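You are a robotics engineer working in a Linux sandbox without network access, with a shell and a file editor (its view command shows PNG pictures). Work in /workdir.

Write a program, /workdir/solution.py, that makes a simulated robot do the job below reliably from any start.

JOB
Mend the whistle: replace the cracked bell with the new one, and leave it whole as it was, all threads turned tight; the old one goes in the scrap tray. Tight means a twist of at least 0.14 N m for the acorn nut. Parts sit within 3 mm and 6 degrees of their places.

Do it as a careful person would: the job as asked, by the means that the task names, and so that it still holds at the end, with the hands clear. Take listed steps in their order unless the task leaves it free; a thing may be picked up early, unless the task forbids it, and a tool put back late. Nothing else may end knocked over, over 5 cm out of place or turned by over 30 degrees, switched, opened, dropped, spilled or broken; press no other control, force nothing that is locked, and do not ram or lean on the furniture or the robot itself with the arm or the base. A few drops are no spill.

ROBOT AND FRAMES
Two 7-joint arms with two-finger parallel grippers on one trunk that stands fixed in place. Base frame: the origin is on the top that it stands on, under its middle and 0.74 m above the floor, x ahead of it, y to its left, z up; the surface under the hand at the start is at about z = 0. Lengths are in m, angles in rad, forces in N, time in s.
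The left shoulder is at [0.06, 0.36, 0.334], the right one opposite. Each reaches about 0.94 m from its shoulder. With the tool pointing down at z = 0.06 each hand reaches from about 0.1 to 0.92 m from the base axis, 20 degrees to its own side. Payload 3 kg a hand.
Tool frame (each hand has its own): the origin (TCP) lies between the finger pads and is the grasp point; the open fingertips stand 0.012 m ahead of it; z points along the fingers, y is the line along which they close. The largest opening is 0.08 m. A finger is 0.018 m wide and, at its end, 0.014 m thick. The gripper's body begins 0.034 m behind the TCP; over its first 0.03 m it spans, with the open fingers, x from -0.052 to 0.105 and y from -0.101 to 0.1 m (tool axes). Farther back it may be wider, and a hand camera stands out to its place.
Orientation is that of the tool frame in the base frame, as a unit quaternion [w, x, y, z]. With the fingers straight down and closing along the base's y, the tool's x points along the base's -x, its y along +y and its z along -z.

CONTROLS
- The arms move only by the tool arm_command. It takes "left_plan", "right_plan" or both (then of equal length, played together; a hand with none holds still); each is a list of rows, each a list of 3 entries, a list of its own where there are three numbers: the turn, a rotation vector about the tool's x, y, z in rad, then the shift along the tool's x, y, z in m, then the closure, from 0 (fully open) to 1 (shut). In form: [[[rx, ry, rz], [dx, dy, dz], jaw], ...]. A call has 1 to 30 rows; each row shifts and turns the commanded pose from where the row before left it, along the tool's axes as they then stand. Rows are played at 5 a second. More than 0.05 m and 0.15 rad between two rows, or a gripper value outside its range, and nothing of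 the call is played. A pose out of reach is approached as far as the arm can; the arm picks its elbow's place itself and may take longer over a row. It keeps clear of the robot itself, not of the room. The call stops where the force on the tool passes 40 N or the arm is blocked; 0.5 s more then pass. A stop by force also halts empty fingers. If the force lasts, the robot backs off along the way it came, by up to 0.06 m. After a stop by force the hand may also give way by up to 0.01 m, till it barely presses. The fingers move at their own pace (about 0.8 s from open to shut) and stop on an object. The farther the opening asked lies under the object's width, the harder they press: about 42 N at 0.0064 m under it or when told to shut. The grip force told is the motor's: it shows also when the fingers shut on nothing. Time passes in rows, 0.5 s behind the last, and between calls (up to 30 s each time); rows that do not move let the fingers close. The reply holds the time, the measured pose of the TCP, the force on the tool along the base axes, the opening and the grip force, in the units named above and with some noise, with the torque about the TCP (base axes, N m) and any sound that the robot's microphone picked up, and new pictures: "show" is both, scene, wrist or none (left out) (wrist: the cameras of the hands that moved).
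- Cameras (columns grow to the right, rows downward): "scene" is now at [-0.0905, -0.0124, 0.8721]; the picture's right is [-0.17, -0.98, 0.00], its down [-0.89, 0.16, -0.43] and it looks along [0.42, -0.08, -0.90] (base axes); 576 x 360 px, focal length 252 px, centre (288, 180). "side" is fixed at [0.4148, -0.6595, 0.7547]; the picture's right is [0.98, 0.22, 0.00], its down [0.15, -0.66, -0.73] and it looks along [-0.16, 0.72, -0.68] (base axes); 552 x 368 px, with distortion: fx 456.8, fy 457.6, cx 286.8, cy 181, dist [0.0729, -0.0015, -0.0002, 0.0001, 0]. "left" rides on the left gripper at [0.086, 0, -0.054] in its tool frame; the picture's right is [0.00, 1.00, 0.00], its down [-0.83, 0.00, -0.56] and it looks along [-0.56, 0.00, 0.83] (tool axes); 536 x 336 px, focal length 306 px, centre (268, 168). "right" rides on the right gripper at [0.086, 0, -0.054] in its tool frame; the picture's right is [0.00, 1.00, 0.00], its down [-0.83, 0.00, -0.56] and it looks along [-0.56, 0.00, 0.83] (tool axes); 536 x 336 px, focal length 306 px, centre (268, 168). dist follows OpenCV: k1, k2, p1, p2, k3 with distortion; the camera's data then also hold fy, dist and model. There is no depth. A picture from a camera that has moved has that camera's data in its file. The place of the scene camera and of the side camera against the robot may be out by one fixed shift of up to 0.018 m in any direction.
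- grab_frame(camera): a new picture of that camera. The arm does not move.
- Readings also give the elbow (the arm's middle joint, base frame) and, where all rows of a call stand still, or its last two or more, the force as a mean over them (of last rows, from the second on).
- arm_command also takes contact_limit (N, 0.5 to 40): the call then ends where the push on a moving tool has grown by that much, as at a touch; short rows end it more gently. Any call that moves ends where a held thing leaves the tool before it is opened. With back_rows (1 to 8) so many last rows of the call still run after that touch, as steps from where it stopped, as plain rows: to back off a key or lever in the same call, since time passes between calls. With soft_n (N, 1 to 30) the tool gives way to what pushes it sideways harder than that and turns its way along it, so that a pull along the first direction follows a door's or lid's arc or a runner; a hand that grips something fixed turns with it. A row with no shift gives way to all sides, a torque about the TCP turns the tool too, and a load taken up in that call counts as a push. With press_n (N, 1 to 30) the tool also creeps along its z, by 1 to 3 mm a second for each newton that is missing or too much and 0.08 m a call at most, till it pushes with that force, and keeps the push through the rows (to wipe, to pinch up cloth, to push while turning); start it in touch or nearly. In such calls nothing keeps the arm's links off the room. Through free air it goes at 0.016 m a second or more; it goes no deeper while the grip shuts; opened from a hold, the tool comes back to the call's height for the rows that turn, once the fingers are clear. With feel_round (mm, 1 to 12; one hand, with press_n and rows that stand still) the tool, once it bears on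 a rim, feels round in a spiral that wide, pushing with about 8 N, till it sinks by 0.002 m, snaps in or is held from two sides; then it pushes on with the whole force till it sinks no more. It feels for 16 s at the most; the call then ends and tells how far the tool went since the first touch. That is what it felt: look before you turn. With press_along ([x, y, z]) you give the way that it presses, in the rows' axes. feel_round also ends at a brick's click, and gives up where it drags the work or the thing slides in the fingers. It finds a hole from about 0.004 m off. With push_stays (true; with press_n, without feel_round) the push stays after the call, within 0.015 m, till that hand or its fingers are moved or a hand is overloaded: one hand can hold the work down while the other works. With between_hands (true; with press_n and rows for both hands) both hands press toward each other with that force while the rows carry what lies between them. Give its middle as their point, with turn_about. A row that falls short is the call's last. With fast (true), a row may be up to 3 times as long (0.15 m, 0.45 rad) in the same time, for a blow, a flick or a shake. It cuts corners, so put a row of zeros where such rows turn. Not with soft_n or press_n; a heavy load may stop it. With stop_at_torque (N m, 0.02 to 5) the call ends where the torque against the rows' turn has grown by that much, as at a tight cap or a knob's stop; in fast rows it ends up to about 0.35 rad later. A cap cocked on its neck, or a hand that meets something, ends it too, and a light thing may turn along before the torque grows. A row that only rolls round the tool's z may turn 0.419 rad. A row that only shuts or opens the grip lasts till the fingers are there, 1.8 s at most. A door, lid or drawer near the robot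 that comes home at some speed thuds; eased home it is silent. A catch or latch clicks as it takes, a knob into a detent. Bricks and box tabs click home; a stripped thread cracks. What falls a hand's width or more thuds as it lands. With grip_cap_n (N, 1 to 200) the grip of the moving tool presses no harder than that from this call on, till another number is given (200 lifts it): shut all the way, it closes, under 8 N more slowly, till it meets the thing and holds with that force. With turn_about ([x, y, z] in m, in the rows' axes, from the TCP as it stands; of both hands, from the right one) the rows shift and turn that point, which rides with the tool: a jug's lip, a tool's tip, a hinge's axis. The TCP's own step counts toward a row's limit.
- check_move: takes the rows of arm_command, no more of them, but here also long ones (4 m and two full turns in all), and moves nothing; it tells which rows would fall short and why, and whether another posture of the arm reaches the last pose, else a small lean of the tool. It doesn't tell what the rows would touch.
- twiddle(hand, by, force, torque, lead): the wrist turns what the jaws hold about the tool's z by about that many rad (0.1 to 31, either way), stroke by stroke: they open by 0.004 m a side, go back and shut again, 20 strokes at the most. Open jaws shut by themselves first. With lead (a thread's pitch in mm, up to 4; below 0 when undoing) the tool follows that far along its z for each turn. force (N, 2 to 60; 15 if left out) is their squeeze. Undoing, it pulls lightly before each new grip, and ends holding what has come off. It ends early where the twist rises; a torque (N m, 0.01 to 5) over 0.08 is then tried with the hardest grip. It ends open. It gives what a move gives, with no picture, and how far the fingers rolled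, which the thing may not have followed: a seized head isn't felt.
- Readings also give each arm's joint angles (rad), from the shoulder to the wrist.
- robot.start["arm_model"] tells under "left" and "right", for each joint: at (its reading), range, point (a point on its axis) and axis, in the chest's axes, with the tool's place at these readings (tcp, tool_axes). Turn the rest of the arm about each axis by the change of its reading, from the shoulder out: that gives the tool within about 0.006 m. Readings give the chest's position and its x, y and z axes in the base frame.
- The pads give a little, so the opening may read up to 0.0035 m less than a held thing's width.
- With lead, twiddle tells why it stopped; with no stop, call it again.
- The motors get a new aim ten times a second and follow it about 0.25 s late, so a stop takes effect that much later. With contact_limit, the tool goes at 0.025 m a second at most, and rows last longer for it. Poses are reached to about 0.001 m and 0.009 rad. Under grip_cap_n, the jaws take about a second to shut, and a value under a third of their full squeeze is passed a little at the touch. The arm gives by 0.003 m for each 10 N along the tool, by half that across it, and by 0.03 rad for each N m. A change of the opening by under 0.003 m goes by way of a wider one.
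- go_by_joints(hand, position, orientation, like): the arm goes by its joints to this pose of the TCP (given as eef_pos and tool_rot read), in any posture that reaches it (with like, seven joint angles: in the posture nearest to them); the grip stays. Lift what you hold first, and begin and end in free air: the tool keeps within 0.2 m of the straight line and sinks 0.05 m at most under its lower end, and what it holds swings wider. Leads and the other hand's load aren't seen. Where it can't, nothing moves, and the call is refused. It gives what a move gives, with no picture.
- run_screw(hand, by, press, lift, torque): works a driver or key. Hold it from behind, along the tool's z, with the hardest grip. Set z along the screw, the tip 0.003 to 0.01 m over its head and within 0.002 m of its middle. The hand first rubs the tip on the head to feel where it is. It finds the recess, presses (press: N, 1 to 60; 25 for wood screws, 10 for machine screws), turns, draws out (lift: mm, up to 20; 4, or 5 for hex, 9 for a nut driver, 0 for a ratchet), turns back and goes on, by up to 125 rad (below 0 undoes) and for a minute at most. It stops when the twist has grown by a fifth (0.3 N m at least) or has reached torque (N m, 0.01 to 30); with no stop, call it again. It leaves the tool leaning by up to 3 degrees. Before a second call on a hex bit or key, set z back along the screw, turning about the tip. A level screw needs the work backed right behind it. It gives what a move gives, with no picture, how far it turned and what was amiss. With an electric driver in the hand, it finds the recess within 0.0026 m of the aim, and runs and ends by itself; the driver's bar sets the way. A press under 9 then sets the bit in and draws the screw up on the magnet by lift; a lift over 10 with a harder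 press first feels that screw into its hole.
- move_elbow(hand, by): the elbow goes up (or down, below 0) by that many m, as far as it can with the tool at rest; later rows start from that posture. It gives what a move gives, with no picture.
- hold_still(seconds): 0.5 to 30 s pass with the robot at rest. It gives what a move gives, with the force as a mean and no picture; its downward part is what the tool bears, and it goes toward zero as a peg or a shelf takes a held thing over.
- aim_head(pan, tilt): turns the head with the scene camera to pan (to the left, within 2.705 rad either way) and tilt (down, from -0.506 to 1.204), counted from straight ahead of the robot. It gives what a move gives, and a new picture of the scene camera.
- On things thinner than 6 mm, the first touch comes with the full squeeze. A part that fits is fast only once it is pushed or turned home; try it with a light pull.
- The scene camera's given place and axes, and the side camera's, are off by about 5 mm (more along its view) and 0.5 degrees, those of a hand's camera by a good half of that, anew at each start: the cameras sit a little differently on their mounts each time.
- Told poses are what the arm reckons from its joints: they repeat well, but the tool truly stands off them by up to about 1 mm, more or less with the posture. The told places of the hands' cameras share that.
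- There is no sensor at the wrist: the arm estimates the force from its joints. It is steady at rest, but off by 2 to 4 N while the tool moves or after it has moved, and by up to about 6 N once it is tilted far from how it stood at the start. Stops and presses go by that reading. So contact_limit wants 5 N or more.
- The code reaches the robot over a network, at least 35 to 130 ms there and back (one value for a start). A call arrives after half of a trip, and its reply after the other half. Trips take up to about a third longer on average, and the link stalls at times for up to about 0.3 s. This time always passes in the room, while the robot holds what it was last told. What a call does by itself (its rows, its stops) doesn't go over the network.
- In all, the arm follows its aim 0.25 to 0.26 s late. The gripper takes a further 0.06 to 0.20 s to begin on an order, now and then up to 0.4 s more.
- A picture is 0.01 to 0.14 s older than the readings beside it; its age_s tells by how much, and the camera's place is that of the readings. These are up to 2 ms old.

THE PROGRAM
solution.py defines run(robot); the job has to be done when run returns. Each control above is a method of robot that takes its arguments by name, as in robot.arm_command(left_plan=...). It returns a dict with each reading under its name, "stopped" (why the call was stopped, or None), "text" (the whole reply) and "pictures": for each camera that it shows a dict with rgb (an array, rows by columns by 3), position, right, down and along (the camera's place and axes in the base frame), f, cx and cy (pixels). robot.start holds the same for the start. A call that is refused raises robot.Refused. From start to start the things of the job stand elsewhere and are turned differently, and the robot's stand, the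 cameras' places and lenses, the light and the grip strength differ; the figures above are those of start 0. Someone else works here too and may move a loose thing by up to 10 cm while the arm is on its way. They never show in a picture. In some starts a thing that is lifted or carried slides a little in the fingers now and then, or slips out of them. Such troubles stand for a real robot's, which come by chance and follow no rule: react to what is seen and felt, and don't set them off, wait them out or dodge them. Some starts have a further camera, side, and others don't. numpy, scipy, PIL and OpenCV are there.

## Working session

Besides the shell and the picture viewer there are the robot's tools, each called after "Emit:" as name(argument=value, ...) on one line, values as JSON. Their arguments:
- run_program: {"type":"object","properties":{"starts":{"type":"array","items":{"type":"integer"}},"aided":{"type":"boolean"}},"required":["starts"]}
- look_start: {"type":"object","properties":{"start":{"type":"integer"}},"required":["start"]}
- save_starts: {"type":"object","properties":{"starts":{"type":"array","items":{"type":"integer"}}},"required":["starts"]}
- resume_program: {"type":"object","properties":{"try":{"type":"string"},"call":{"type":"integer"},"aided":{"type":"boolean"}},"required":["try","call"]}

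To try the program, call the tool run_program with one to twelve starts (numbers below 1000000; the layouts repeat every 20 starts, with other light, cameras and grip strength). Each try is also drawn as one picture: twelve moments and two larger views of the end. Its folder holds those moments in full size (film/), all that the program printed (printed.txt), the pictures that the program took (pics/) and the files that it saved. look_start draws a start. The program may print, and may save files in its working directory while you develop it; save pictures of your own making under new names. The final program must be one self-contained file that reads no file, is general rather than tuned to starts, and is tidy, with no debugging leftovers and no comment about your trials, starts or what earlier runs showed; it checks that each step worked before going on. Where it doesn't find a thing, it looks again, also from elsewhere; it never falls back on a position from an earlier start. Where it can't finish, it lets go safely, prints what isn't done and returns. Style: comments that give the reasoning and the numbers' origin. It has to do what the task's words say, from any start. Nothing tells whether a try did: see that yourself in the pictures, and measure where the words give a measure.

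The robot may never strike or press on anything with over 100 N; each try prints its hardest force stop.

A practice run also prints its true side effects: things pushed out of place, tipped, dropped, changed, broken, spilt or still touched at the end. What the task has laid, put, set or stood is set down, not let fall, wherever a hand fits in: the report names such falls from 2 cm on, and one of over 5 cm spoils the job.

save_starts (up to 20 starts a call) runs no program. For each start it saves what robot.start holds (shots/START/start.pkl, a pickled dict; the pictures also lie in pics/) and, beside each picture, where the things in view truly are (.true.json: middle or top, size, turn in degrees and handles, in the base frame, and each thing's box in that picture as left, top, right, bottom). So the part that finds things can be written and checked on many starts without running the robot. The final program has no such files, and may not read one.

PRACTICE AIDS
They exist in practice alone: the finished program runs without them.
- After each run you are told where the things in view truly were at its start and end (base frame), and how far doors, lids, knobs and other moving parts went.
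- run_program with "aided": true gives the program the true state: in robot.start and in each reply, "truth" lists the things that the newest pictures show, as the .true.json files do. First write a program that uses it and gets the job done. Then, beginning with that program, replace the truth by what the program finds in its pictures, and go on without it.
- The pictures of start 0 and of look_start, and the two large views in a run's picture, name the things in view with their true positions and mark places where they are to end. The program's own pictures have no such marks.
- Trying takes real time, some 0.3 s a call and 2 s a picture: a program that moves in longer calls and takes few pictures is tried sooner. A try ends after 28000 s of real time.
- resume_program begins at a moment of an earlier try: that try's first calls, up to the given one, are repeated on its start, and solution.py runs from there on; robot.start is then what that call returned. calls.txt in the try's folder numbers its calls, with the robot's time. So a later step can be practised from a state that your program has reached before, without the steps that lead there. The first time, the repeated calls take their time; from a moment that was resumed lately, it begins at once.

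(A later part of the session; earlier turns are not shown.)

```bash
cd /workdir; cat mk.sh; wc -l src/*.py; cat src/c_job.py
```

```text
#!/bin/bash
cd /workdir; cat src/a_vision.py src/b_hand.py src/c_job.py > final.py; cat final.py "$@" > solution.py; python3 -m pyflakes final.py 2>/dev/null; python3 -c "import ast;ast.parse(open('solution.py').read())"
  447 src/a_vision.py
  232 src/b_hand.py
  977 src/c_job.py
  170 src/v0.py
 1826 total


# ----------------------------------------------------------------------- job

SEEN = 0.5         # fit quality from which a thing counts as seen: a true fit gives 0.6 to 0.9
FAINT = 0.39       # the least for a part whose faces mirror the board, if nothing fits better
OVER_STEM = 0.21   # TCP height for a look at the stem: clear of a part perched on its tip
PITCH = 0.00125    # the stem's end is an M8 thread
STROKE = 3.0       # what the wrist turns in one go
LEAD = PITCH * STROKE / (2 * np.pi)
MOST_STROKES = 26  # twice the strokes that the thread is long
RUN_DOWN = 12      # N of grip: slips on the seated nut before the whistle turns
PULL_TIGHT = 30    # N of grip: over twice the 0.14 N m asked for


class Part:
    """A part of the stack. Its pose is that of its foot, None while it is lost."""

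    def __init__(self, name, shape, seat, waist, grip, rests, ceiling=0.0):
        self.name, self.shape, self.model = name, shape, [(shape, 0.0)]
        self.seat = seat        # its foot's height on the whistle
        self.waist = waist      # where the pads bear on it
        self.grip = grip        # where the TCP is then
        self.rests = rests      # the leans at which it comes to rest on the level
        self.ceiling = ceiling  # where the stem's tip meets it from below
        self.pose = self.last_seen = None
        self.astray = False     # fallen or hemmed in since it was last set down

    def lose(self, place):
        self.pose, self.last_seen, self.astray = None, place, True

    @property
    def perch(self):
        """Its foot's height on the whistle when it rests on the stem's tip."""
        return BODY.height - self.ceiling

    @property
    def upright(self):
        return tilt(self.pose.rot) < 0.1

    def middle(self, pose=None):
        pos, rot = pose or self.pose
        return pos + rot[:, 2] * self.shape.height / 2

    def width(self, way):
        """Its size in a direction."""
        return sum(self.shape.reach(side * way @ self.pose.rot) for side in (-1, 1))

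    def resting(self, spot, rot):
        """Its pose with its middle over a spot and its lowest point on that spot's level."""
        foot = spot - rot[:, 2] * self.shape.height / 2
        return Pose(np.r_[foot[:2], spot[2] + self.shape.reach(-rot[2])], rot)


class Job:
    def __init__(self, robot):
        self.robot = robot
        self.hands = [Hand(robot, 'right'), Hand(robot, 'left')]
        self.hand = None
        # Nut and collar are held with the fingertips 1 mm over their foot; a bell is
        # held near its top, where the palm is still clear of the stem.
        level = np.pi / 2
        self.nut = Part('acorn nut', NUT, 0.1433, 0.005, 0.0132, (0, 1.8))
        self.collar = Part('lock collar', COLLAR, 0.1344, 0.005, 0.0128, (0, level))
        self.old = Part('cracked bell', BELL, 0.080, 0.043, 0.043, (0, level, np.pi), ceiling=0.050)
        self.new = Part('new bell', BELL, 0.080, 0.043, 0.043, (0, level, np.pi), ceiling=0.050)
        self.parts = [self.nut, self.collar, self.old, self.new]
        self.stack = [self.old, self.collar, self.nut]  # what is seated on the stem, from below
        self.mended = [self.new, self.collar, self.nut]
        self.tight = False
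        self.whistle = self.home = self.lever = self.board = self.tray = self.leaflet = None
        self.failures = []  # (hand, tool pose) of attempts that went wrong
        self.attempt = None

    # ---- what is known

    def whistle_model(self, without=None):
        parts = [part for part in self.stack if part is not without]
        return [(BODY, 0.0)] + [(part.shape, part.seat) for part in parts]

    def loose(self, without=None):
        """The parts off their seats, the held one too, as (model, pose)."""
        return [(part.model, self.hand.load_pose if part is self.hand.load else part.pose)
                for part in self.parts if part is not without and part.pose and part not in self.stack]

    def scenery(self, without=None):
        """What may hide a loose part, as (model, pose)."""
        frames = [([(frame, 0.0)], pose) for frame, pose in ((TRAY, self.tray), (LEAFLET, self.leaflet)) if pose]
        return [(self.whistle_model(), self.whistle), *frames, *self.loose(without)]

    def ground(self):
        """Points on all that a part can come to rest on or against."""
        frames = [(BOARD, self.board), (TRAY, self.tray), (LEAFLET, self.leaflet)]
        return ([placed(frame.surface, pose) for frame, pose in frames if pose]
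                + [placed(shape.surface + UP * foot, self.whistle) for shape, foot in self.whistle_model()])

    def stands(self, part):
        """The poses of the loose bells on whose top the part could stand."""
        return [bell.pose for bell in (self.old, self.new)
                if part.shape is not BELL and bell.pose and bell.upright and not self.on_stem(bell)]

    def floor(self, part):
        return Terrain(np.vstack(self.ground() + [placed(CROWN, pose) for pose in self.stands(part)]))

    def obstacles(self, without):
        """All that a hand must keep off while it handles a part."""
        arm = np.vstack([self.lever * [share, share, 1] for share in (0.6, 1)])
        lever = (arm[:, None] + level_shifts(0.010, 0.002)).reshape(-1, 3) + UP * 0.012
        parts = [placed(model[0][0].surface, pose) for model, pose in self.loose(without)]
        return Terrain(np.vstack([*self.ground(), placed(lever, self.whistle), *parts]))

    def over_stem(self, height):
        return np.r_[self.whistle.pos[:2], height]

    def on_stem(self, part):
        middle = part.middle()
        return part in self.stack or middle[2] > BODY.height / 2 and apart(middle, self.whistle.pos) < 0.012

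    def beside_stem(self, part):
        return apart(part.middle(), self.whistle.pos) < 0.075

    def in_tray(self, part):
        return TRAY.beyond(self.tray, part.middle()) < -0.8 * part.shape.radius

    def goes_in_tray(self, part):
        """True of the cracked bell, unless it would be in the way of a good part that has fallen in there."""
        return part is self.old and not any(good.pose and self.in_tray(good) for good in self.mended)

    def rise(self, part):
        """How far a part on the stem stands over its seat."""
        return part.pose.pos[2] - self.whistle.pos[2] - part.seat

    def is_seated(self, part):
        """On its seat, or for the nut at least a turn onto its thread."""
        most = part.perch - part.seat - 1.5 * PITCH if part is self.nut else 0.0015
        return apart(part.pose.pos, self.whistle.pos) < 0.001 and self.rise(part) < most

    # ---- seeing the whistle and its surroundings

    def lookouts(self, lean=0.45):
        """Pictures from high up. Leant by 0.45 the camera looks nearly straight down on the board."""
        middle = np.array([0.28, 0.03, 0]) if self.board is None else self.board.pos
        for dx, dy in ((0, 0), (0, 0.18), (0, -0.18), (0.08, 0), (-0.08, 0), (0.08, 0.33), (0.08, -0.33)):
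            pose = Pose(np.array([middle[0] + 0.04 + dx, middle[1] + dy, 0.42]), facing(0, lean))
            if self.hand.reaches([pose]):
                self.hand.travel(*pose)
                yield self.hand.look()

    def find_whistle(self):
        """Search everywhere within reach."""
        tiles = [Pose(pos, EYE) for pos in grid(np.arange(0.10, 0.62, 0.06), span(0.42, 0.06), [BOARD_TOP])]
        for view in self.lookouts():
            pose, quality = locate(view, self.whistle_model(self.nut), tiles, level_shifts(0.03, 0.0025), STANDING)
            if quality > SEEN - 0.05:
                self.whistle = pose
                return
        raise Trouble('the whistle was not found')

    def see_whistle(self, view, without=None):
        """Measure the whistle anew, near where it was."""
        others = self.loose()
        if without in self.stack and without.pose:
            others.append((without.model, without.pose))
        # The told pose of the camera is off by a few mrad, which shows as a lean of the whistle.
        # What counts is where its top is, so the lean is fitted too whenever the top is in sight.
        pose, quality = locate(view, self.whistle_model(without), [self.whistle], level_shifts(0.012, 0.001),
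                               STANDING if self.hand.load else LEANING, others)
        if quality < SEEN - 0.1:
            self.whistle = None
            raise Trouble('the whistle is not where it was')
        self.whistle = Pose(np.r_[(pose.pos + pose.rot[:, 2] * BODY.height)[:2], BOARD_TOP], EYE)

    def calibrate(self):
        """Measure the camera's mount: only with the right one do views from all round agree."""
        hand, views = self.hand, []
        for height, yaw in ((0.30, 0), (OVER_STEM, 0.7), (OVER_STEM, -1.7), (OVER_STEM, -0.5)):
            hand.travel(self.over_stem(height), facing(yaw * hand.side))
            views.append(hand.look())
            if len(views) == 1:
                self.see_whistle(views[0])
        model = self.whistle_model(None if self.home is None else self.nut)  # once turned, its height is open
        pose, quality = fit(views, model, self.whistle, STANDING, self.loose(), MOUNT,
                            reaches=(14, 12, 10, 8, 6, 4, 3, 2, 2, 2))
        if quality < SEEN:
            raise Trouble(f'the views of the {hand.name} camera do not agree')
        self.whistle, hand.mount = pose, views[0].mount
        # The lever's knob is red in most views; the tray lies behind that place in one at most.
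        knob = np.median([view.colours(placed(LEVER, pose))[1] for view in views], axis=0) > 20
        self.lever = LEVER[knob] if knob.any() else LEVER

    def see_frame(self, view, frame, middle, half, yaws, others=()):
        """A rectangle within half[0], half[1] of a point along the board's axes: its pose, or None."""
        axes = self.board.rot if self.board else EYE
        poses = [Pose(middle, axes @ turn(UP * yaw)) for yaw in yaws]
        shifts = grid(span(half[0], 0.003), span(half[1], 0.003), [0.0]) @ axes.T
        pose, quality = locate(view, [(frame, 0.0)], poses, shifts, STANDING_TURNED, others)
        return pose if quality > SEEN - 0.05 else None

    def see_table(self, view):
        """Look for the board under the whistle, and the tray on it."""
        self.board = self.board or self.see_frame(view, BOARD, self.whistle.pos, (0.11, 0.11), span(0.4, 0.02))
        if self.board:
            middle = np.r_[self.board.pos[:2], TRAY_RIM]
            self.tray = self.see_frame(view, TRAY, middle, (0.15, 0.27), span(1.5, 0.1), self.loose())
        return self.tray is not None

    def find_leaflet(self):
        """It leans behind the board, in the hands' way. Unless it is seen whole, its print misleads the fit."""
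        behind = np.r_[placed(EYE[0] * 0.27, self.board)[:2], LEAFLET_MIDDLE]
        for view in self.lookouts(lean=0.0):
            self.leaflet = self.see_frame(view, LEAFLET, behind, (0.08, 0.18), span(0.2, 0.02))
            if self.leaflet:
                return

    def survey(self):
        if self.whistle is None:
            if self.hand is None:
                self.use(np.array([0.30, 0.03, 0]))
            self.find_whistle()
            self.board = None
        if not (self.hand.load and self.hand.mount is not None):
            self.use(self.whistle.pos)
        if not any(self.see_table(view) for view in self.lookouts()):
            raise Trouble('the board or the scrap tray was not found')
        if self.leaflet is None:
            self.find_leaflet()
        self.home = self.whistle.pos
        for part in self.stack:
            part.pose = Pose(self.whistle.pos + UP * part.seat, EYE)

    # ---- seeing the parts

    def see_on_stem(self, view, part):
        """The part's pose if it is on the stem: threaded over it, or hanging on its tip."""
        others = [([(BODY, 0.0)], self.whistle)]
        seat = Pose(self.whistle.pos + UP * part.seat, EYE)
        heights = np.outer(np.arange(-0.001, part.perch - part.seat + 0.001, 0.0003), UP)
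        threaded, quality = locate(view, part.model, [seat], heights, RISING, others)
        if quality < SEEN + 0.15:
            half = part.shape.height / 2
            middle = self.whistle.pos + UP * (part.perch + half - 0.002)
            poses = [Pose(middle - rot[:, 2] * half, rot) for rot in attitudes(np.arange(0, 0.65, 0.1), 0.12)]
            shifts = grid(span(0.009, 0.001), span(0.009, 0.001), span(0.004, 0.002))
            hanging, better = locate(view, part.model, poses, shifts, FREE, others)
            if better > max(quality, SEEN) + 0.1:
                return hanging
        return threaded if quality > SEEN else None

    def check_stem(self, part):
        """Look whether a part is on the stem, and note it."""
        self.hand.open()
        self.hand.travel(self.over_stem(OVER_STEM), DOWN)
        view = self.hand.look()
        self.stack = [other for other in self.stack if other is not part]
        self.see_whistle(view)
        part.pose = self.see_on_stem(view, part)
        if part.pose is None:
            part.lose(self.whistle.pos)
        elif self.is_seated(part):
            self.stack.append(part)
        return part.pose is not None

    def see_loose(self, views, part, poses, half=0.012):
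        """The best fit of a part near any of these poses: (pose, quality)."""
        view, others, floor, middle = views[-1], self.scenery(part), self.floor(part), part.middle(poses[0])
        shifts = level_shifts(half, 1.5 * np.linalg.norm(view.eye - middle) / view.focal[0])  # 1.5 px
        shifts = floor.under(middle + shifts) - floor.under(middle)
        scans = sorted((best_scan(view, part.model, [pose], shifts, others) for pose in poses), key=first, reverse=True)

        def on_end(pose):
            return abs(pose.rot[2, 2]) > 0.995

        def refined(pose):
            return fit(views, part.model, pose, STANDING if on_end(pose) else FREE, others, reaches=(6, 4, 3, 2, 2))

        # A free fit gains a little by its freedom alone.
        pose, quality = max((refined(pose) for k, (_, pose) in enumerate(scans) if k < 8 or on_end(pose)),
                            key=lambda found: found[1] + 0.05 * on_end(found[0]))
        if part.shape is BELL and len(poses) > 1 and sum(view.crown_evidence(pose, others) for view in views) < 0:
            pose, quality = refined(Pose(pose.pos + pose.rot[:, 2] * BELL.height, pose.rot @ DOWN))
        # The bells have one outline, and the nut's knurl has the collar's.
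        mistaken = any(np.linalg.norm(part.middle(pose) - other.middle()) < 0.015
                       for other in self.parts if other is not part and other.pose)
< truncated lines 292-666 >
    def let_go(self):
        """Open by stages and draw the fingers slowly up past the part.

        A part can cling to a pad. A push of 7 mm down, about 20 N, wipes it off.
        """
        hand, part = self.hand, self.hand.load
        part.pose, held, here = hand.load_pose, hand.opening, hand.aim.pos
        for gap in (0.006, 0.012, 0.018):
            hand.open(held + gap)
            if not self.has_followed(part):
                break
            hand.move(here - UP * 0.007)
            hand.move(here)
        hand.open(held + max(GAP, gap + 0.004))
        hand.go(here + UP * 0.025, step=0.005)

    def lower(self, depth):
        """Go down until something is met; true if that was within 5 mm of the depth expected."""
        hand, goal = self.hand, self.hand.aim.pos - UP * depth
        for _ in range(3):  # the force reading can stop a move in free air
            hand.move(goal - UP * 0.005, step=0.002, contact_limit=TOUCH)
            if hand.pose.pos[2] < goal[2] + 0.005:
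                return True
        return False

    def set_down(self):
        """Put the held part away, as upright as the hand can lean; let go only once it is down."""
        hand, part, straight = self.hand, self.hand.load, self.hand.holds_straight
        options = [option for cost, spot in self.places(part) for yaw in hand.middle / 2 + span(2.8, 0.4)
                   for option in self.placings(cost + hand.effort(yaw, spot), spot, yaw)]
        if not options:
            raise Trouble(f'there is no room for the {part.name}')
        option = self.plan(part, options)
        tool, (spot, yaw, lean) = option.tool, option.purpose
        if lean > 1:
            self.failures.append(self.attempt)  # so that the next grip, or the next place, is another
        hand.travel(np.r_[tool.pos[:2], TRAVEL], tool.rot)
        if straight and self.goes_in_tray(part):
            self.tray = self.see_frame(hand.look(), TRAY, self.tray.pos, (0.006, 0.006),
                                       [rotvec(self.board.rot.T @ self.tray.rot)[2]], self.loose())
            if self.tray is None:
                raise Trouble('the scrap tray is not where it was')
        hand.go(tool.pos + UP * 0.03, contact_limit=TOUCH + 3)
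        if straight:
            self.see_load(hand.look())
        tool = self.placing(spot, yaw, lean)
        hand.go(tool.pos + UP * 0.012, tool.rot)
        if not self.lower(0.012):
            raise Trouble(f'the {part.name} did not come down on its place')
        self.let_go()
        hand.go(np.r_[hand.aim.pos[:2], spot[2] + part.shape.height + 0.05])
        part.lose(spot)
        if straight:
            pose, quality = self.see_loose([hand.look()], part, [part.resting(spot, EYE)], 0.02)
            part.pose = pose if quality > SEEN else None
        if part.pose is None:
            quality, pose = self.inspect(part, spot)
            if quality < FAINT:
                raise Trouble(f'the {part.name} is not where it was put')
            part.pose = pose
        part.astray = False

    # ---- the stem and the nut

    def thread_on(self, part):
        """Lower the held part over the stem. The hole is a fraction of a mm wider than the stem."""
        hand, is_nut = self.hand, part is self.nut
        yaw = hand.middle + STROKE / 2 if is_nut else 0.0
        height = BOARD_TOP + BODY.height + 0.012
        self.attempt = (hand, self.placing(self.over_stem(height), yaw))
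        hand.travel(*self.attempt[1])
        for nudge in np.array([[0, 0], [0, 0], [1, 0], [-1, 0], [0, 1], [0, -1], [2, 0], [-2, 0]]) * 0.0008:
            view = hand.look()
            self.see_load(view)
            self.see_whistle(view)
            tool = self.placing(self.over_stem(height) + facing(yaw)[:, :2] @ nudge, yaw)
            hand.settle(*tool)
            seat = BOARD_TOP + part.seat
            for _ in range(3):
                hand.move(tool.pos - UP * (height - seat + 0.003), step=0.003, contact_limit=TOUCH)
                foot = hand.load_pose.pos[2] - BOARD_TOP
                if abs(foot - part.perch) < 0.003 or foot < part.seat + 0.002:
                    break
            if self.catch_thread() if is_nut else foot < part.perch - 0.005:
                return
            if not is_nut:
                self.see_resting_load(hand.look(), BOARD_TOP + part.perch)
            height = BOARD_TOP + part.perch + 0.005
            hand.go(hand.aim.pos + UP * 0.005)
            hand.go(*self.placing(self.over_stem(height), yaw))
        raise Trouble(f'the {part.name} does not go onto the stem')

    def catch_thread(self):
        """Turn the nut, pressed lightly on the stem's tip; true once a pull shows that it holds."""
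        hand = self.hand
        hand.move(hand.aim.pos - UP * 0.001)
        hand.screw(self.whistle.pos, STROKE, LEAD)
        return not self.comes_free()

    def see_nut(self):
        """Measure the whistle and the nut's height, with the open fingers round the nut."""
        view = self.hand.look()
        self.see_whistle(view, self.nut)
        # The collar's rim runs close beside the nut's foot, so the fit is begun at several heights.
        starts = [Pose(self.over_stem(height), turn(UP * self.hand.yaw))
                  for height in self.nut.pose.pos[2] + span(0.0018, 0.0006)]
        pose, quality = max((fit([view], self.nut.model, start, RISING, reaches=(3, 2, 2)) for start in starts),
                            key=second)
        if quality < SEEN - 0.1:
            self.nut.lose(self.whistle.pos)
            raise Trouble('the acorn nut is not on its thread')
        self.nut.pose = Pose(pose.pos, EYE)
        return self.rise(self.nut)

    def wind_back(self, offset):
        """Open round the nut, swing to so far from the wrist's middle, and return the nut's rise."""
        hand, yaw = self.hand, self.hand.middle + offset
        hand.open(2 * NUT.radius + 0.012)
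        hand.screw(hand.aim.pos, hand.yaw - yaw, step=0.4)
        hand.go(self.over_stem(self.nut.pose.pos[2] + self.nut.grip), facing(yaw))
        rise = self.see_nut()
        # Each stroke shoves the loose whistle a little, so the grip leans toward where it stood.
        back = (self.home - self.whistle.pos) * [1, 1, 0]
        back *= min(1, 0.0006 / max(np.linalg.norm(back), 1e-9))
        hand.settle(self.nut.pose.pos + UP * self.nut.grip + back, facing(yaw))
        return rise

    def unscrew(self):
        """Undo the nut stroke by stroke, following its thread; ends with it in the fingers."""
        hand, nut = self.hand, self.nut
        for _ in range(MOST_STROKES):
            rise = self.wind_back(-STROKE / 2)
            self.take(nut, HARDEST)
            if rise < nut.perch - nut.seat - PITCH:
                hand.screw(hand.aim.pos, -0.2, step=0.05)  # slowly while it breaks loose
                hand.screw(hand.aim.pos, 0.2 - STROKE, -LEAD)
            else:
                # Turned on past its thread's end it takes the whistle along, so try a pull often.
                for _ in range(6):
                    if self.comes_free():
                        return
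                    hand.screw(hand.aim.pos, -STROKE / 6, -LEAD / 6)
            nut.pose = Pose(nut.pose.pos + UP * LEAD, EYE)
        raise Trouble('the acorn nut does not come off')

    def tighten(self):
        """Run the nut down and pull it tight, with the fingers as a slipping clutch.

        The arm's torque reading strays by 0.1 N m, too much to stop on. But the pads
        slip on the knurl at about 0.012 N m for each N of grip, so the grip sets the twist.
        """
        hand, nut = self.hand, self.nut
        # Fingers that slip through a long stroke roll the whistle away on its rim. A picture
        # has the nut up to 0.4 mm too high, so the long strokes end that far over the seat.
        for _ in range(MOST_STROKES):
            rise = self.wind_back(STROKE / 2)
            if rise < LEAD:
                break
            self.close_on(nut)
            sink = min(rise - 0.0004, LEAD)
            hand.screw(hand.aim.pos, STROKE * sink / LEAD, sink)
            nut.pose = Pose(nut.pose.pos - UP * sink, EYE)
        else:
            raise Trouble('the acorn nut does not go down to its seat')
        # It may also have it 0.7 mm too low. Short strokes, well centred, turn off all of that.
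        self.home = self.whistle.pos
        for _ in np.arange(0, STROKE * (max(rise, 0) + 0.0007) / LEAD, 0.8):
            self.wind_back(0.3)
            self.close_on(nut, RUN_DOWN)
            hand.screw(hand.aim.pos, 0.8)
        for _ in range(3):
            self.wind_back(0.3)
            self.close_on(nut, PULL_TIGHT)
            squeeze = hand.reading[hand.name + '_finger_force']
            if squeeze > HOLD:  # with grip to spare, press the whistle down so that it does not turn along
                hand.move(hand.aim.pos - UP * 0.0015)
            hand.screw(hand.aim.pos, 0.5, step=0.05)
        if squeeze * 0.012 < 0.14 or self.wind_back(0.0) > LEAD:
            raise Trouble('the acorn nut is not tight on its seat')
        self.tight = True
        hand.go(self.over_stem(OVER_STEM), step=0.01)

    # ---- the steps

    def put_away(self, part):
        self.pick(part, self.tray.pos if part is self.old else self.whistle.pos)
        self.set_down()

    def put_on(self, part):
        try:
            self.pick(part, self.whistle.pos)
        except NoWay:
            part.astray = True
            raise
        if not self.hand.holds_straight:
            self.set_down()  # where it can be taken again in line with its axis
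            return
        self.thread_on(part)
        if part is self.nut:
            part.pose = self.hand.load_pose
            self.stack.append(part)
            self.tighten()
        else:
            self.let_go()
            if not self.check_stem(part) or part not in self.stack:
                raise Trouble(f'the {part.name} does not sit on its seat')

    def is_stray(self, part):
        """Whether a loose part needs putting away."""
        if self.goes_in_tray(part):  # if it has fallen in, it is stood there properly if there is room
            return not self.in_tray(part) or part.astray and self.has_room(part)
        raised = part.pose.pos[2] > BOARD_TOP + 0.01
        if not part.upright or raised or self.in_tray(part):
            return True
        return part.astray and (self.beside_stem(part) or not self.has_room(part))

    def look_over(self):
        """A last look at the stack and into the tray: true if all is as it should be."""
        self.use(self.whistle.pos)
        if not self.check_stem(self.nut) or self.rise(self.nut) > 0.001:
            self.tight = False
            raise Trouble('the acorn nut is not on its seat')
        view = next(filter(self.see_table, self.lookouts()), None)
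        if view is None or self.see_loose([view], self.old, [self.old.pose])[1] < SEEN - 0.1:
            self.old.pose = None
            return False
        return self.in_tray(self.old)

    def work(self):
        """Do the next thing that the state of the job calls for; true when it is done."""
        lost = [part for part in self.parts if part.pose is None]
        if self.whistle is None or self.tray is None:
            self.survey()
        elif self.hand.load:
            self.set_down()
        elif lost:
            self.find(lost[0])
        else:
            on_stem = sorted(filter(self.on_stem, self.parts), key=lambda part: part.middle()[2])
            strays = [part for part in self.parts if part not in on_stem and self.is_stray(part)]
            free = list(filter(self.has_room, strays))
            if free:
                self.put_away(min(free, key=lambda part: self.failed_near(part.middle(), *self.hands)))
            elif strays and not (on_stem and self.beside_stem(strays[0])):  # there, a bare stem may make room
                self.draw_out(strays[0])
            elif strays or not on_stem == self.stack == self.mended[:len(on_stem)]:
                self.put_away(on_stem[-1])
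            elif self.stack != self.mended:
                self.put_on(self.mended[len(on_stem)])
            elif not self.tight:
                self.use(self.whistle.pos)
                self.reach_round(self.nut)
                self.tighten()
            else:
                return self.look_over()
        return False

    def withdraw(self):
        """Get the hand over everything. It keeps its load, unless that is fast on the stem."""
        hand = self.hand
        hand.aim = hand.pose
        if hand.load:
            foot = hand.load_pose.pos
            if apart(foot, self.home) < 0.03 and foot[2] < BOARD_TOP + BODY.height and not self.comes_free():
                hand.load.lose(foot)
                hand.load = None
        if hand.load is None:
            hand.open(min(0.08, max(hand.opening + GAP, 0.04)))
            self.robot.hold_still(seconds=3)  # what fell comes to rest
        hand.move(np.r_[hand.aim.pos[:2], max(hand.aim.pos[2], TRAVEL)], step=0.01)
        hand.aim = hand.pose

    def recover(self, again):
        if self.attempt:
            self.failures.append(self.attempt)
        self.withdraw()
        if again:  # begin afresh from an easy posture
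            self.hand.go_to_gate()

    def finish(self):
        """Leave the hand empty and clear of the work."""
        hand = self.hand
        with suppress(Trouble, self.robot.Refused):
            if hand.load:
                self.withdraw()
            if hand.load:
                self.set_down()
        with suppress(Trouble, self.robot.Refused):
            if hand.load:  # no place was found for it: stand it on whatever is below
                self.lower(hand.aim.pos[2] - 0.015)
                self.let_go()
        with suppress(Trouble, self.robot.Refused):
            self.withdraw()
            hand.go_to_gate()

    def undone(self):
        scrapped = self.tray and self.old.pose and self.in_tray(self.old)
        return (['the cracked bell is not in the scrap tray'] * (not scrapped)
                + [f'the {part.name} is not fitted' for k, part in enumerate(self.mended)
                   if self.stack[:k + 1] != self.mended[:k + 1]]
                + ['the acorn nut is not tightened'] * (not self.tight))


def run(robot):
    job, troubles, done = Job(robot), 0, False
    for _ in range(45):  # the job has 9 steps; the rest is for what goes wrong
        try:
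            if troubles:
                job.recover(again=troubles > 1)
            job.attempt = None
            done, troubles = job.work(), 0
        except (Trouble, robot.Refused) as trouble:
            print(f'Trouble: {trouble}.')
            troubles += 1
        if done or troubles > 8:
            break
    job.finish()
    print('The whistle is mended.' if done else f'Not done: {"; ".join(job.undone()) or "the last check"}.')
```

```bash
cd /workdir; cat src/b_hand.py; cat dev/probe.py; cat dev/res.py; cat dev/z.py; cat dev/y.py
```

```text
# ---------------------------------------------------------------------- arms

TRAVEL = 0.245  # TCP height at which a carried bell passes 2 cm over the whistle
TOUCH = 7       # N; the force reading strays by up to 4 N while the arm moves
HOLD = 22       # N; ample for parts of under 200 g, and light enough to let go cleanly
HARDEST = 200   # N; lifts the cap on the grip
WRIST = 0.21    # how far the wrist's joints lie behind the TCP
GAP = 0.014     # by which the fingers open wider than a part: several times the error of seeing it


class Trouble(Exception):
    """A step has not worked; it may be tried again."""


class NoWay(Trouble):
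    """No pose of the hand for a step is both clear and within reach."""


def travel_height(*rots):
    """The TCP height for crossing the board: a leaning hand hangs lower by up to its half width."""
    return TRAVEL + 0.11 * max(np.sin(tilt(rot @ DOWN)) for rot in rots)


class Hand:
    """One arm. Rows count from the commanded pose, so that is kept here as `aim`."""

    def __init__(self, robot, name):
        self.robot, self.name = robot, name
        self.side = 1 if name == 'left' else -1
        self.shoulder = np.array([0.06, 0.36 * self.side, 0.334])
        self.middle = -0.8 * self.side  # the yaw that comes naturally when it reaches across to the board
        # A place ahead of its own base and well over the leaflet, from which all ways are open.
        self.gate = np.array([0.43, 0.42 * self.side, 0.40])
        self.reading = robot.start
        self.aim = self.pose
        self.closure = 0.0
        self.camera = None  # the camera's told place in the tool's axes
        self.mount = None   # the correction to it, once that has been measured
        self.load = None    # the part in the fingers
        self.hold = None    # its pose in the tool's axes

    @property
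    def pose(self):
        quaternion = np.roll(self.reading[self.name + '_tool_rot'], -1)
        return Pose(np.array(self.reading[self.name + '_eef_pos']), Rotation.from_quat(quaternion).as_matrix())

    @property
    def yaw(self):
        return yaw_of(self.aim.rot)

    @property
    def opening(self):
        return self.reading[self.name + '_grip_width']

    @property
    def load_pose(self):
        pos, rot = self.pose
        return Pose(pos + rot @ self.hold.pos, rot @ self.hold.rot)

    @load_pose.setter
    def load_pose(self, pose):
        pos, rot = self.pose
        self.hold = Pose(rot.T @ (pose.pos - pos), rot.T @ pose.rot)

    @property
    def holds_straight(self):
        """Whether the held part stands in line with the fingers, as it must to go on the stem."""
        return tilt(DOWN @ self.hold.rot) < 0.25

    def within_range(self, yaw, place):
        """The yaw, give or take whole turns, that is nearest to the middle of the wrist's range there."""
        x, y, _ = place - self.shoulder
        middle = np.arctan2(y, x) - np.pi / 4 * self.side
        return middle + (yaw - middle + np.pi) % (2 * np.pi) - np.pi

    def effort(self, yaw, place):
        """The cost of a yaw, for choosing among poses."""
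        return 0.2 * abs(self.within_range(yaw, place) - self.middle / 2)

    def rows(self, poses):
        return [[rotvec(a.rot.T @ b.rot).tolist(), (a.rot.T @ (b.pos - a.pos)).tolist(), self.closure]
                for a, b in zip([self.aim, *poses], poses)]

    def reaches(self, poses):
        try:
            return self.robot.check_move(**{self.name + '_plan': self.rows(poses)})['text'].startswith('every')
        except self.robot.Refused:
            return False

    def follow(self, poses, **options):
        """Play one row for each pose. Returns why the arm stopped early, or None."""
        for k in range(0, len(poses), 30):
            piece = poses[k:k + 30]
            self.reading = self.robot.arm_command(**{self.name + '_plan': self.rows(piece)}, **options)
            stopped = self.reading['stopped']
            self.aim = self.pose if stopped else piece[-1]
            if self.load and self.opening < 0.015:  # no part is under 18 mm across, the stem is 14 at most
                part, self.load = self.load, None
                part.lose(self.pose.pos)
                raise Trouble(f'the {part.name} slipped out of the fingers')
            if stopped:
                return stopped
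        return None

    def move(self, pos, rot=None, step=0.03, **options):
        """Go in a straight line. Returns why the arm stopped early, or None."""
        start, goal = self.aim, Pose(pos, self.aim.rot if rot is None else rot)
        swing = rotvec(start.rot.T @ goal.rot)
        n = int(max(np.linalg.norm(goal.pos - start.pos) / step, np.linalg.norm(swing) / 0.14)) + 1
        return self.follow([Pose(start.pos + (goal.pos - start.pos) * k / n, start.rot @ turn(swing * k / n))
                            for k in range(1, n + 1)], **options)

    def go(self, pos, rot=None, within=0.003, **options):
        """Move and make sure of arriving: the arm can fall short without a stop."""
        rot = self.aim.rot if rot is None else rot
        for _ in range(3):
            stopped = self.move(pos, rot, **options)
            miss, twist = np.linalg.norm(self.pose.pos - pos), between(self.pose.rot, rot)
            if not stopped and miss < within and twist < max(0.008, 10 * within):
                return
            self.aim = self.pose  # so the next move adds just what is missing
            if stopped and 'contact_limit' not in options:
                break
        if miss > 0.003 or twist > 0.05:
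            raise Trouble(f'the {self.name} hand stopped {miss * 1000:.0f} mm short of its aim')
        self.aim = Pose(pos, rot)

    def settle(self, pos, rot=None):
        self.go(pos, rot, within=0.0004)

    def way(self, goal):
        """The poses on the way to another: up clear of everything, across, and straight down."""
        pos, rot = self.aim
        if apart(pos, goal.pos) < 0.02 and between(rot, goal.rot) < 0.2:
            return [goal]
        height = travel_height(rot, goal.rot)
        poses = [Pose(np.r_[pos[:2], height], rot)] if pos[2] < height - 0.002 else []
        start, over = [self.aim, *poses][-1], Pose(np.r_[goal.pos[:2], max(height, goal.pos[2])], goal.rot)
        # A wide swing goes by stages, since the short way round may pass the wrist's stop.
        yaws = [self.within_range(yaw_of(pose.rot), pose.pos) for pose in (start, over)]
        count = int(abs(yaws[1] - yaws[0]) / 2) + 2
        stages = zip(np.linspace(start.pos, over.pos, count), map(facing, np.linspace(*yaws, count)))
        poses += [Pose(*stage) for stage in stages][1:-1] + [over]
        return poses + [goal] * bool(goal.pos[2] < height)

    def travel(self, pos, rot):
        for pose in self.way(Pose(pos, rot)):
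            if pose.pos[2] < TRAVEL - 0.04:
                self.go(*pose, contact_limit=TOUCH + 3)
            else:
                self.go(*pose)

    def take_posture(self, pose, first_joint, third_joint):
        """Go by the joints, to a posture with the elbow up. The two arms read alike when mirrored."""
        with suppress(self.robot.Refused):
            quaternion = np.roll(Rotation.from_matrix(pose.rot).as_quat(), 1)
            self.reading = self.robot.go_by_joints(
                hand=self.name, position=pose.pos.tolist(), orientation=quaternion.tolist(),
                like=[first_joint, 0, third_joint, 1.85, 0, 1.25, 0])
        self.aim = self.pose

    def go_to_gate(self):
        with suppress(self.robot.Refused):  # the elbow drifts to the side over many rows
            self.reading = self.robot.move_elbow(hand=self.name, by=0.3)
        self.aim = self.pose
        try:
            self.travel(self.gate, DOWN)
        except Trouble:
            # Rows cannot turn back a wrist that has flipped over. A move by the joints
            # can, but it swings wide, so it is made high up and well off the wall.
            x, y, z = self.pose.pos - WRIST * (self.pose.rot[:, 2] + UP)
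            self.take_posture(Pose(np.array([np.clip(x, 0.28, 0.33), y, max(z, 0.4)]), DOWN), 0.8, 0)
            self.travel(self.gate, DOWN)

    def park(self):
        """Stretch out to the side, so that the elbow too is out of the other arm's way."""
        self.go_to_gate()
        self.go(np.array([0.30, 0.88 * self.side, 0.40]), facing(self.side), step=0.04)
        # With the upper arm upright, the first and third joints turn against each other
        # while the hand stays put. That brings the shoulder's narrow side round to the board.
        self.take_posture(self.aim, 0.8, -1.95)

    def unpark(self):
        self.take_posture(self.aim, -1.15, 0)
        self.go_to_gate()

    def open(self, width=0.08):
        self.load = None
        self.closure = float(max(0, 1 - width / 0.08))
        self.follow([self.aim])

    def shut(self, force):
        self.closure = 1.0
        self.follow([self.aim], grip_cap_n=force)

    def look(self):
        """A picture after a row of rest, since pictures are older than their readings."""
        self.follow([self.aim], show='wrist')
        picture, (pos, rot) = self.reading['pictures'][self.name], self.pose
        # The camera is fast on the hand, but its told place wanders in the tool's axes
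        # by a mm or two as the hand turns. So it is taken once, and carried along.
        if self.camera is None:
            self.camera = (picture['position'] - pos) @ rot
        picture['position'] = pos + rot @ self.camera
        return View(picture, self.pose, self.opening, np.zeros(6) if self.mount is None else self.mount)

    def screw(self, axis, angle, sink=0.0, step=0.3, **options):
        """Turn clockwise about an upright axis while going down by `sink`."""
        if tilt(self.aim.rot @ DOWN) > 1e-6 or apart(self.aim.pos, axis) > 1e-6:
            step = min(step, 0.14)  # only a pure roll may take longer rows
        n = int(abs(angle) / step) + 1
        pos, rot = self.aim
        turns = [(turn(-UP * angle * k / n), sink * k / n) for k in range(1, n + 1)]
        return self.follow([Pose(axis + by @ (pos - axis) - UP * down, by @ rot) for by, down in turns], **options)


@lru_cache(maxsize=None)
def hand_points(width):
    """Points on the hand in the tool's axes, and on the space that its fingers sweep to close on that width."""
    outer = (width + GAP) / 2
    finger = np.vstack([block((-0.009, 0, -0.012), (0.009, outer + 0.016, 0.012), 0.004),
                        block((-0.011, outer, -0.034), (0.011, outer + 0.028, -0.012), 0.006)])
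    # Within the stated bounds the hand is slim. These sizes, with 2 mm to spare, are from
    # touching the table with it at many leans and from pictures of it.
    palm = block((-0.019, -0.103, -0.150), (0.019, 0.103, -0.033), 0.008)
    back = block((-0.054, -0.019, -0.085), (-0.019, 0.019, -0.044), 0.008)
    camera = block((-0.014, -0.014, -0.026), (0.014, 0.014, 0.0), 0.008) @ turn([0, 0.594, 0]) + [0.086, 0, -0.055]
    rod = block((0.019, -0.008, -0.100), (0.080, 0.008, -0.070), 0.008)
    wrist = [ring(0.047 if z < 0.15 else 0.08, -z, 36) for z in np.arange(0.098, 0.3, 0.013)]
    return np.vstack([finger, finger * [1, -1, 1], palm, back, camera, rod, *wrist])


# ======== development probe (not part of the program)
import sys,pickle,traceback
np.set_printoptions(precision=1,suppress=True,linewidth=200)
_LOG=open('dbg.txt','w');_J=[None];_T={};_V=[];_R=[None];_Q=[0]
def _p(*a): print('%.0f'%(_R[0]['t'] if _R[0] else 0),*a,file=_LOG,flush=True)
_NAMES={id(BODY):'whistle body',id(COLLAR):'lock collar',id(NUT):'acorn nut',id(BELL):'bell',id(BOARD):'whistle board',id(TRAY):'scrap tray',id(LEAFLET):'leaflet'}
_fit=fit
def fit(views,model,pose,slack,*a,**k):
    r=_fit(views,model,pose,slack,*a,**k)
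    if _Q[0] or sys._getframe(1).f_code.co_name=='<genexpr>': return r
    f=sys._getframe(1);f=f.f_back if f.f_code.co_name=='locate' else f
    s,z=model[0];n=_NAMES[id(s)];c=r[0].pos+r[0].rot[:,2]*(z+s.height/2)+(np.array([0,-.001,0]) if s is BODY else 0)
    ts=[t for m,t in _T.items() if n in m];e=''
    if ts: t=min(ts,key=lambda t:np.linalg.norm(c-t['centre']));e='err %s tilt %.0f/%s'%((c-t['centre'])*1e3,np.degrees(tilt(r[0].rot)),t['tilt'])
    _p('   fit #%d'%(len(_V)-1),f.f_code.co_name,n,'q %.2f'%r[1],c*1e3,e);return r
_follow=Hand.follow
def follow(s,poses,**o):
    try: return _follow(s,poses,**o)
    finally:
        r=_R[0]=s.reading;_T.update({t['name']:t for t in r.get('truth',[]) if 'centre' in t})
        snd=[l for l in r['text'].split('\n') if any(w in l.lower() for w in('sound','hear','thud','crack','click')) and 'truth' not in l and 'cracked bell' not in l]
        if r['stopped'] or snd: _p('   stop',s.pose.pos*1e3,(r['stopped'] or '')[:60],snd,'F',r[s.name+'_force'])
Hand.follow=follow
_look=Hand.look
def look(s):
    v=_look(s);_V.append(dict(tag=sys._getframe(1).f_code.co_name,hand=s.name,pic=s.reading['pictures'][s.name],truth=s.reading.get('truth'),pos=s.pose.pos,rot=s.pose.rot,width=s.opening,mount=v.mount));return v
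Hand.look=look
def _trace(name):
    f=getattr(Job,name)
    def g(s,*a,**k):
        _p(name,*[x.name for x in a if isinstance(x,Part)],s.hand.name if s.hand else '')
        try: r=f(s,*a,**k)
        except Trouble as t: _p('  !',name,t);raise
        if name=='wind_back' and _T: _p('  rise %.2f'%(r*1e3),'rel',(_T['acorn nut']['yaw']-_T['whistle body']['yaw']+180)%360-180,'body',_T['whistle body']['yaw']+90,(s.whistle.pos-s.home)[:2]*1e3)
        if name in('take',): _p('  hold',s.hand.hold.pos*1e3,s.hand.opening,s.hand.reading[s.hand.name+'_finger_force'])
        if name=='inspect': _p('  -> %.2f'%r[0])
        if name in('comes_free','catch_thread','has_followed'): _p('  ->',r,s.hand.reading[s.hand.name+'_force'])
        return r
    setattr(Job,name,g)
for _n in('survey','find','calibrate','check_stem','pick_from_stem','pick_loose','take','set_down','thread_on','catch_thread','comes_free','wind_back','tighten','unscrew','recover','let_go','inspect','has_followed','look_over','put_on','put_away','finish','draw_out'): _trace(_n)
_plan=Job.plan
def plan(s,part,options):
    o=_plan(s,part,options);_p('  plan',sys._getframe(1).f_code.co_name,'cost %.1f'%o.cost,o.tool.pos*1e3,'yaw %.0f lean %.0f'%(np.degrees(yaw_of(o.tool.rot)),np.degrees(np.arcsin(o.tool.rot[2,0]))),'%.2f'%o.purpose[2] if o.purpose else '',len(o.later));return o
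Job.plan=plan
_sl=Job.see_loose
def see_loose(s,views,part,poses,*a):
    _Q[0]=1;r=_sl(s,views,part,poses,*a);_Q[0]=0;c=part.middle(r[0]);t=_T.get(part.name)
    _p('   fit #%d'%(len(_V)-1),sys._getframe(1).f_code.co_name,part.name,'q %.2f'%r[1],c*1e3,'err %s tilt %.0f/%s'%((c-t['centre'])*1e3,np.degrees(tilt(r[0].rot)),t['tilt']) if t else '')
    _V[-1]['state']=dict(part=part.name,stack=[p.name for p in s.stack],lever=s.lever,**{k:getattr(s,k) and tuple(getattr(s,k)) for k in('whistle','board','tray','leaflet')},parts={p.name:p.pose and tuple(p.pose) for p in s.parts});return r
Job.see_loose=see_loose
_screw=Hand.screw
def screw(s,axis,angle,*a,**k):
    r=_screw(s,axis,angle,*a,**k)
    e=rotvec(s.pose.rot.T@s.aim.rot);d=(s.pose.pos-s.aim.pos)*1e3
    if np.linalg.norm(e)>0.03 or np.linalg.norm(d)>2.2: _p('  short stroke',np.degrees(e),d,s.reading[s.name+'_joint angles'])
    return r
Hand.screw=screw;_TW=True
_run=run
def run(robot):
    try: _run(robot)
    except Exception: traceback.print_exc(file=sys.stdout)
    finally: pickle.dump(_V,open('log.pkl','wb'))
_go=Hand.go
def go(s,*a,**k):
    try: return _go(s,*a,**k)
    except Trouble as t:
        _p('  ! go',sys._getframe(1).f_code.co_name,s.name,s.pose.pos*1e3,'to',a[0]*1e3,s.reading[s.name+'_joint angles'],s.reading['text'].split('\n')[0][:150]);raise
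Hand.go=go
_tp=Hand.take_posture
def take_posture(s,*a):
    b=s.reading[s.name+'_joint angles'];r=_tp(s,*a);_p('   posture',s.name,np.array(b),np.array(s.reading[s.name+'_joint angles']),r);return r
Hand.take_posture=take_posture
_ce=View.crown_evidence
def crown_evidence(s,pose,others):
    r=_ce(s,pose,others)
    if sys._getframe(4).f_code.co_name!='sightings':
        _p('   crown',r,[('%.2f %.0f/%.0f'%(g*unit(s.eye-pose.pos-pose.rot[:,2]*h)@pose.rot[:,2],s.colours(placed(ring(.001,h,12),pose))[0].min(),np.quantile(s.colours(placed(ring(.009,h,12),pose))[0],.2))) for h,g in((BELL.height,1),(0,-1))])
    return r
View.crown_evidence=crown_evidence

# ---- resume with the job's state from an earlier log
_init=Job.__init__
def __init__(s,robot):
    _init(s,robot);L=pickle.load(open('/workdir/runs/%s/log.pkl'%RES_RUN,'rb'))[:RES_LOOK+1];st=[e for e in L if 'state' in e][-1]['state']
    for k in('whistle','board','tray','leaflet'): setattr(s,k,st[k] and Pose(*st[k]))
    s.lever=st['lever'];N={p.name:p for p in s.parts};s.stack=[N[n] for n in st['stack']];s.home=s.whistle.pos
    for n,p in st['parts'].items(): N[n].pose=p and Pose(*p)
    for h in s.hands:
        E=[e for e in L if e['hand']==h.name]
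        if E: h.mount=E[-1]['mount'];h.camera=(E[-1]['pic']['position']-E[-1]['pos'])@E[-1]['rot']
    s.hand=s.hands[L[-1]['hand']=='left'];s.hand.closure=1-s.hand.opening/.08;RES_FIX(s)
Job.__init__=__init__
_wk=Job.work;_n=[0]
def work(s):
    _n[0]+=1
    if _n[0]>RES_STEPS: return True
    return _wk(s)
Job.work=work

# ---- drop test: lets a part fall into the tray once, beside the cracked bell
_done=set()
_to=Job.thread_on
def thread_on(s,part):
    h=s.hand;r=np.random.default_rng(int(abs(s.robot.start['left_eef_pos'][0]+s.robot.start['right_eef_pos'][1])*1e5))
    if part.name==DROP_PARTS[r.integers(len(DROP_PARTS))] and not _done:
        _done.add(1);a=r.uniform(0,6.28);p=s.old.pose.pos+np.array([np.cos(a),np.sin(a),0])*(0.025+part.shape.radius)
        h.travel(np.r_[p[:2],0.16],facing(h.middle/2))
        h.closure=0.0;h.load=None;h.follow([h.aim]);part.lose(h.pose.pos);_p('  ! test drop',part.name,(h.pose.pos-s.tray.pos)*1e3)
        raise Trouble('test drop of the '+part.name)
    return _to(s,part)
Job.thread_on=thread_on

# ---- drop test: opens the fingers at a random row of a carry
_rng=[None];_left=[DROP_N]
_fo=Hand.follow
def follow(s,poses,**o):
    if _rng[0] is None: _rng[0]=np.random.default_rng(int(abs(s.robot.start['left_eef_pos'][0]+s.robot.start['right_eef_pos'][1])*1e5)+DROP_SEED)
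    st=[f.name for f in traceback.extract_stack()]
    if s.load and _left[0] and 'go' in st and not set(st)&{'unscrew','tighten','wind_back','let_go'} and np.linalg.norm(poses[-1].pos-s.aim.pos)>0.02:
        hit=np.flatnonzero(_rng[0].random(len(poses))<DROP_P)
        if len(hit):
            _left[0]-=1;_fo(s,poses[:hit[0]+1],**o);part=s.load;s.load=None;w=s.opening;s.closure=float(1-(w+.004)/.08);_fo(s,[s.aim]*2);part.lose(s.pose.pos)
            _p('  ! test drop',part.name,s.pose.pos*1e3);raise Trouble('test drop of the '+part.name)
    return _fo(s,poses,**o)
Hand.follow=follow
```

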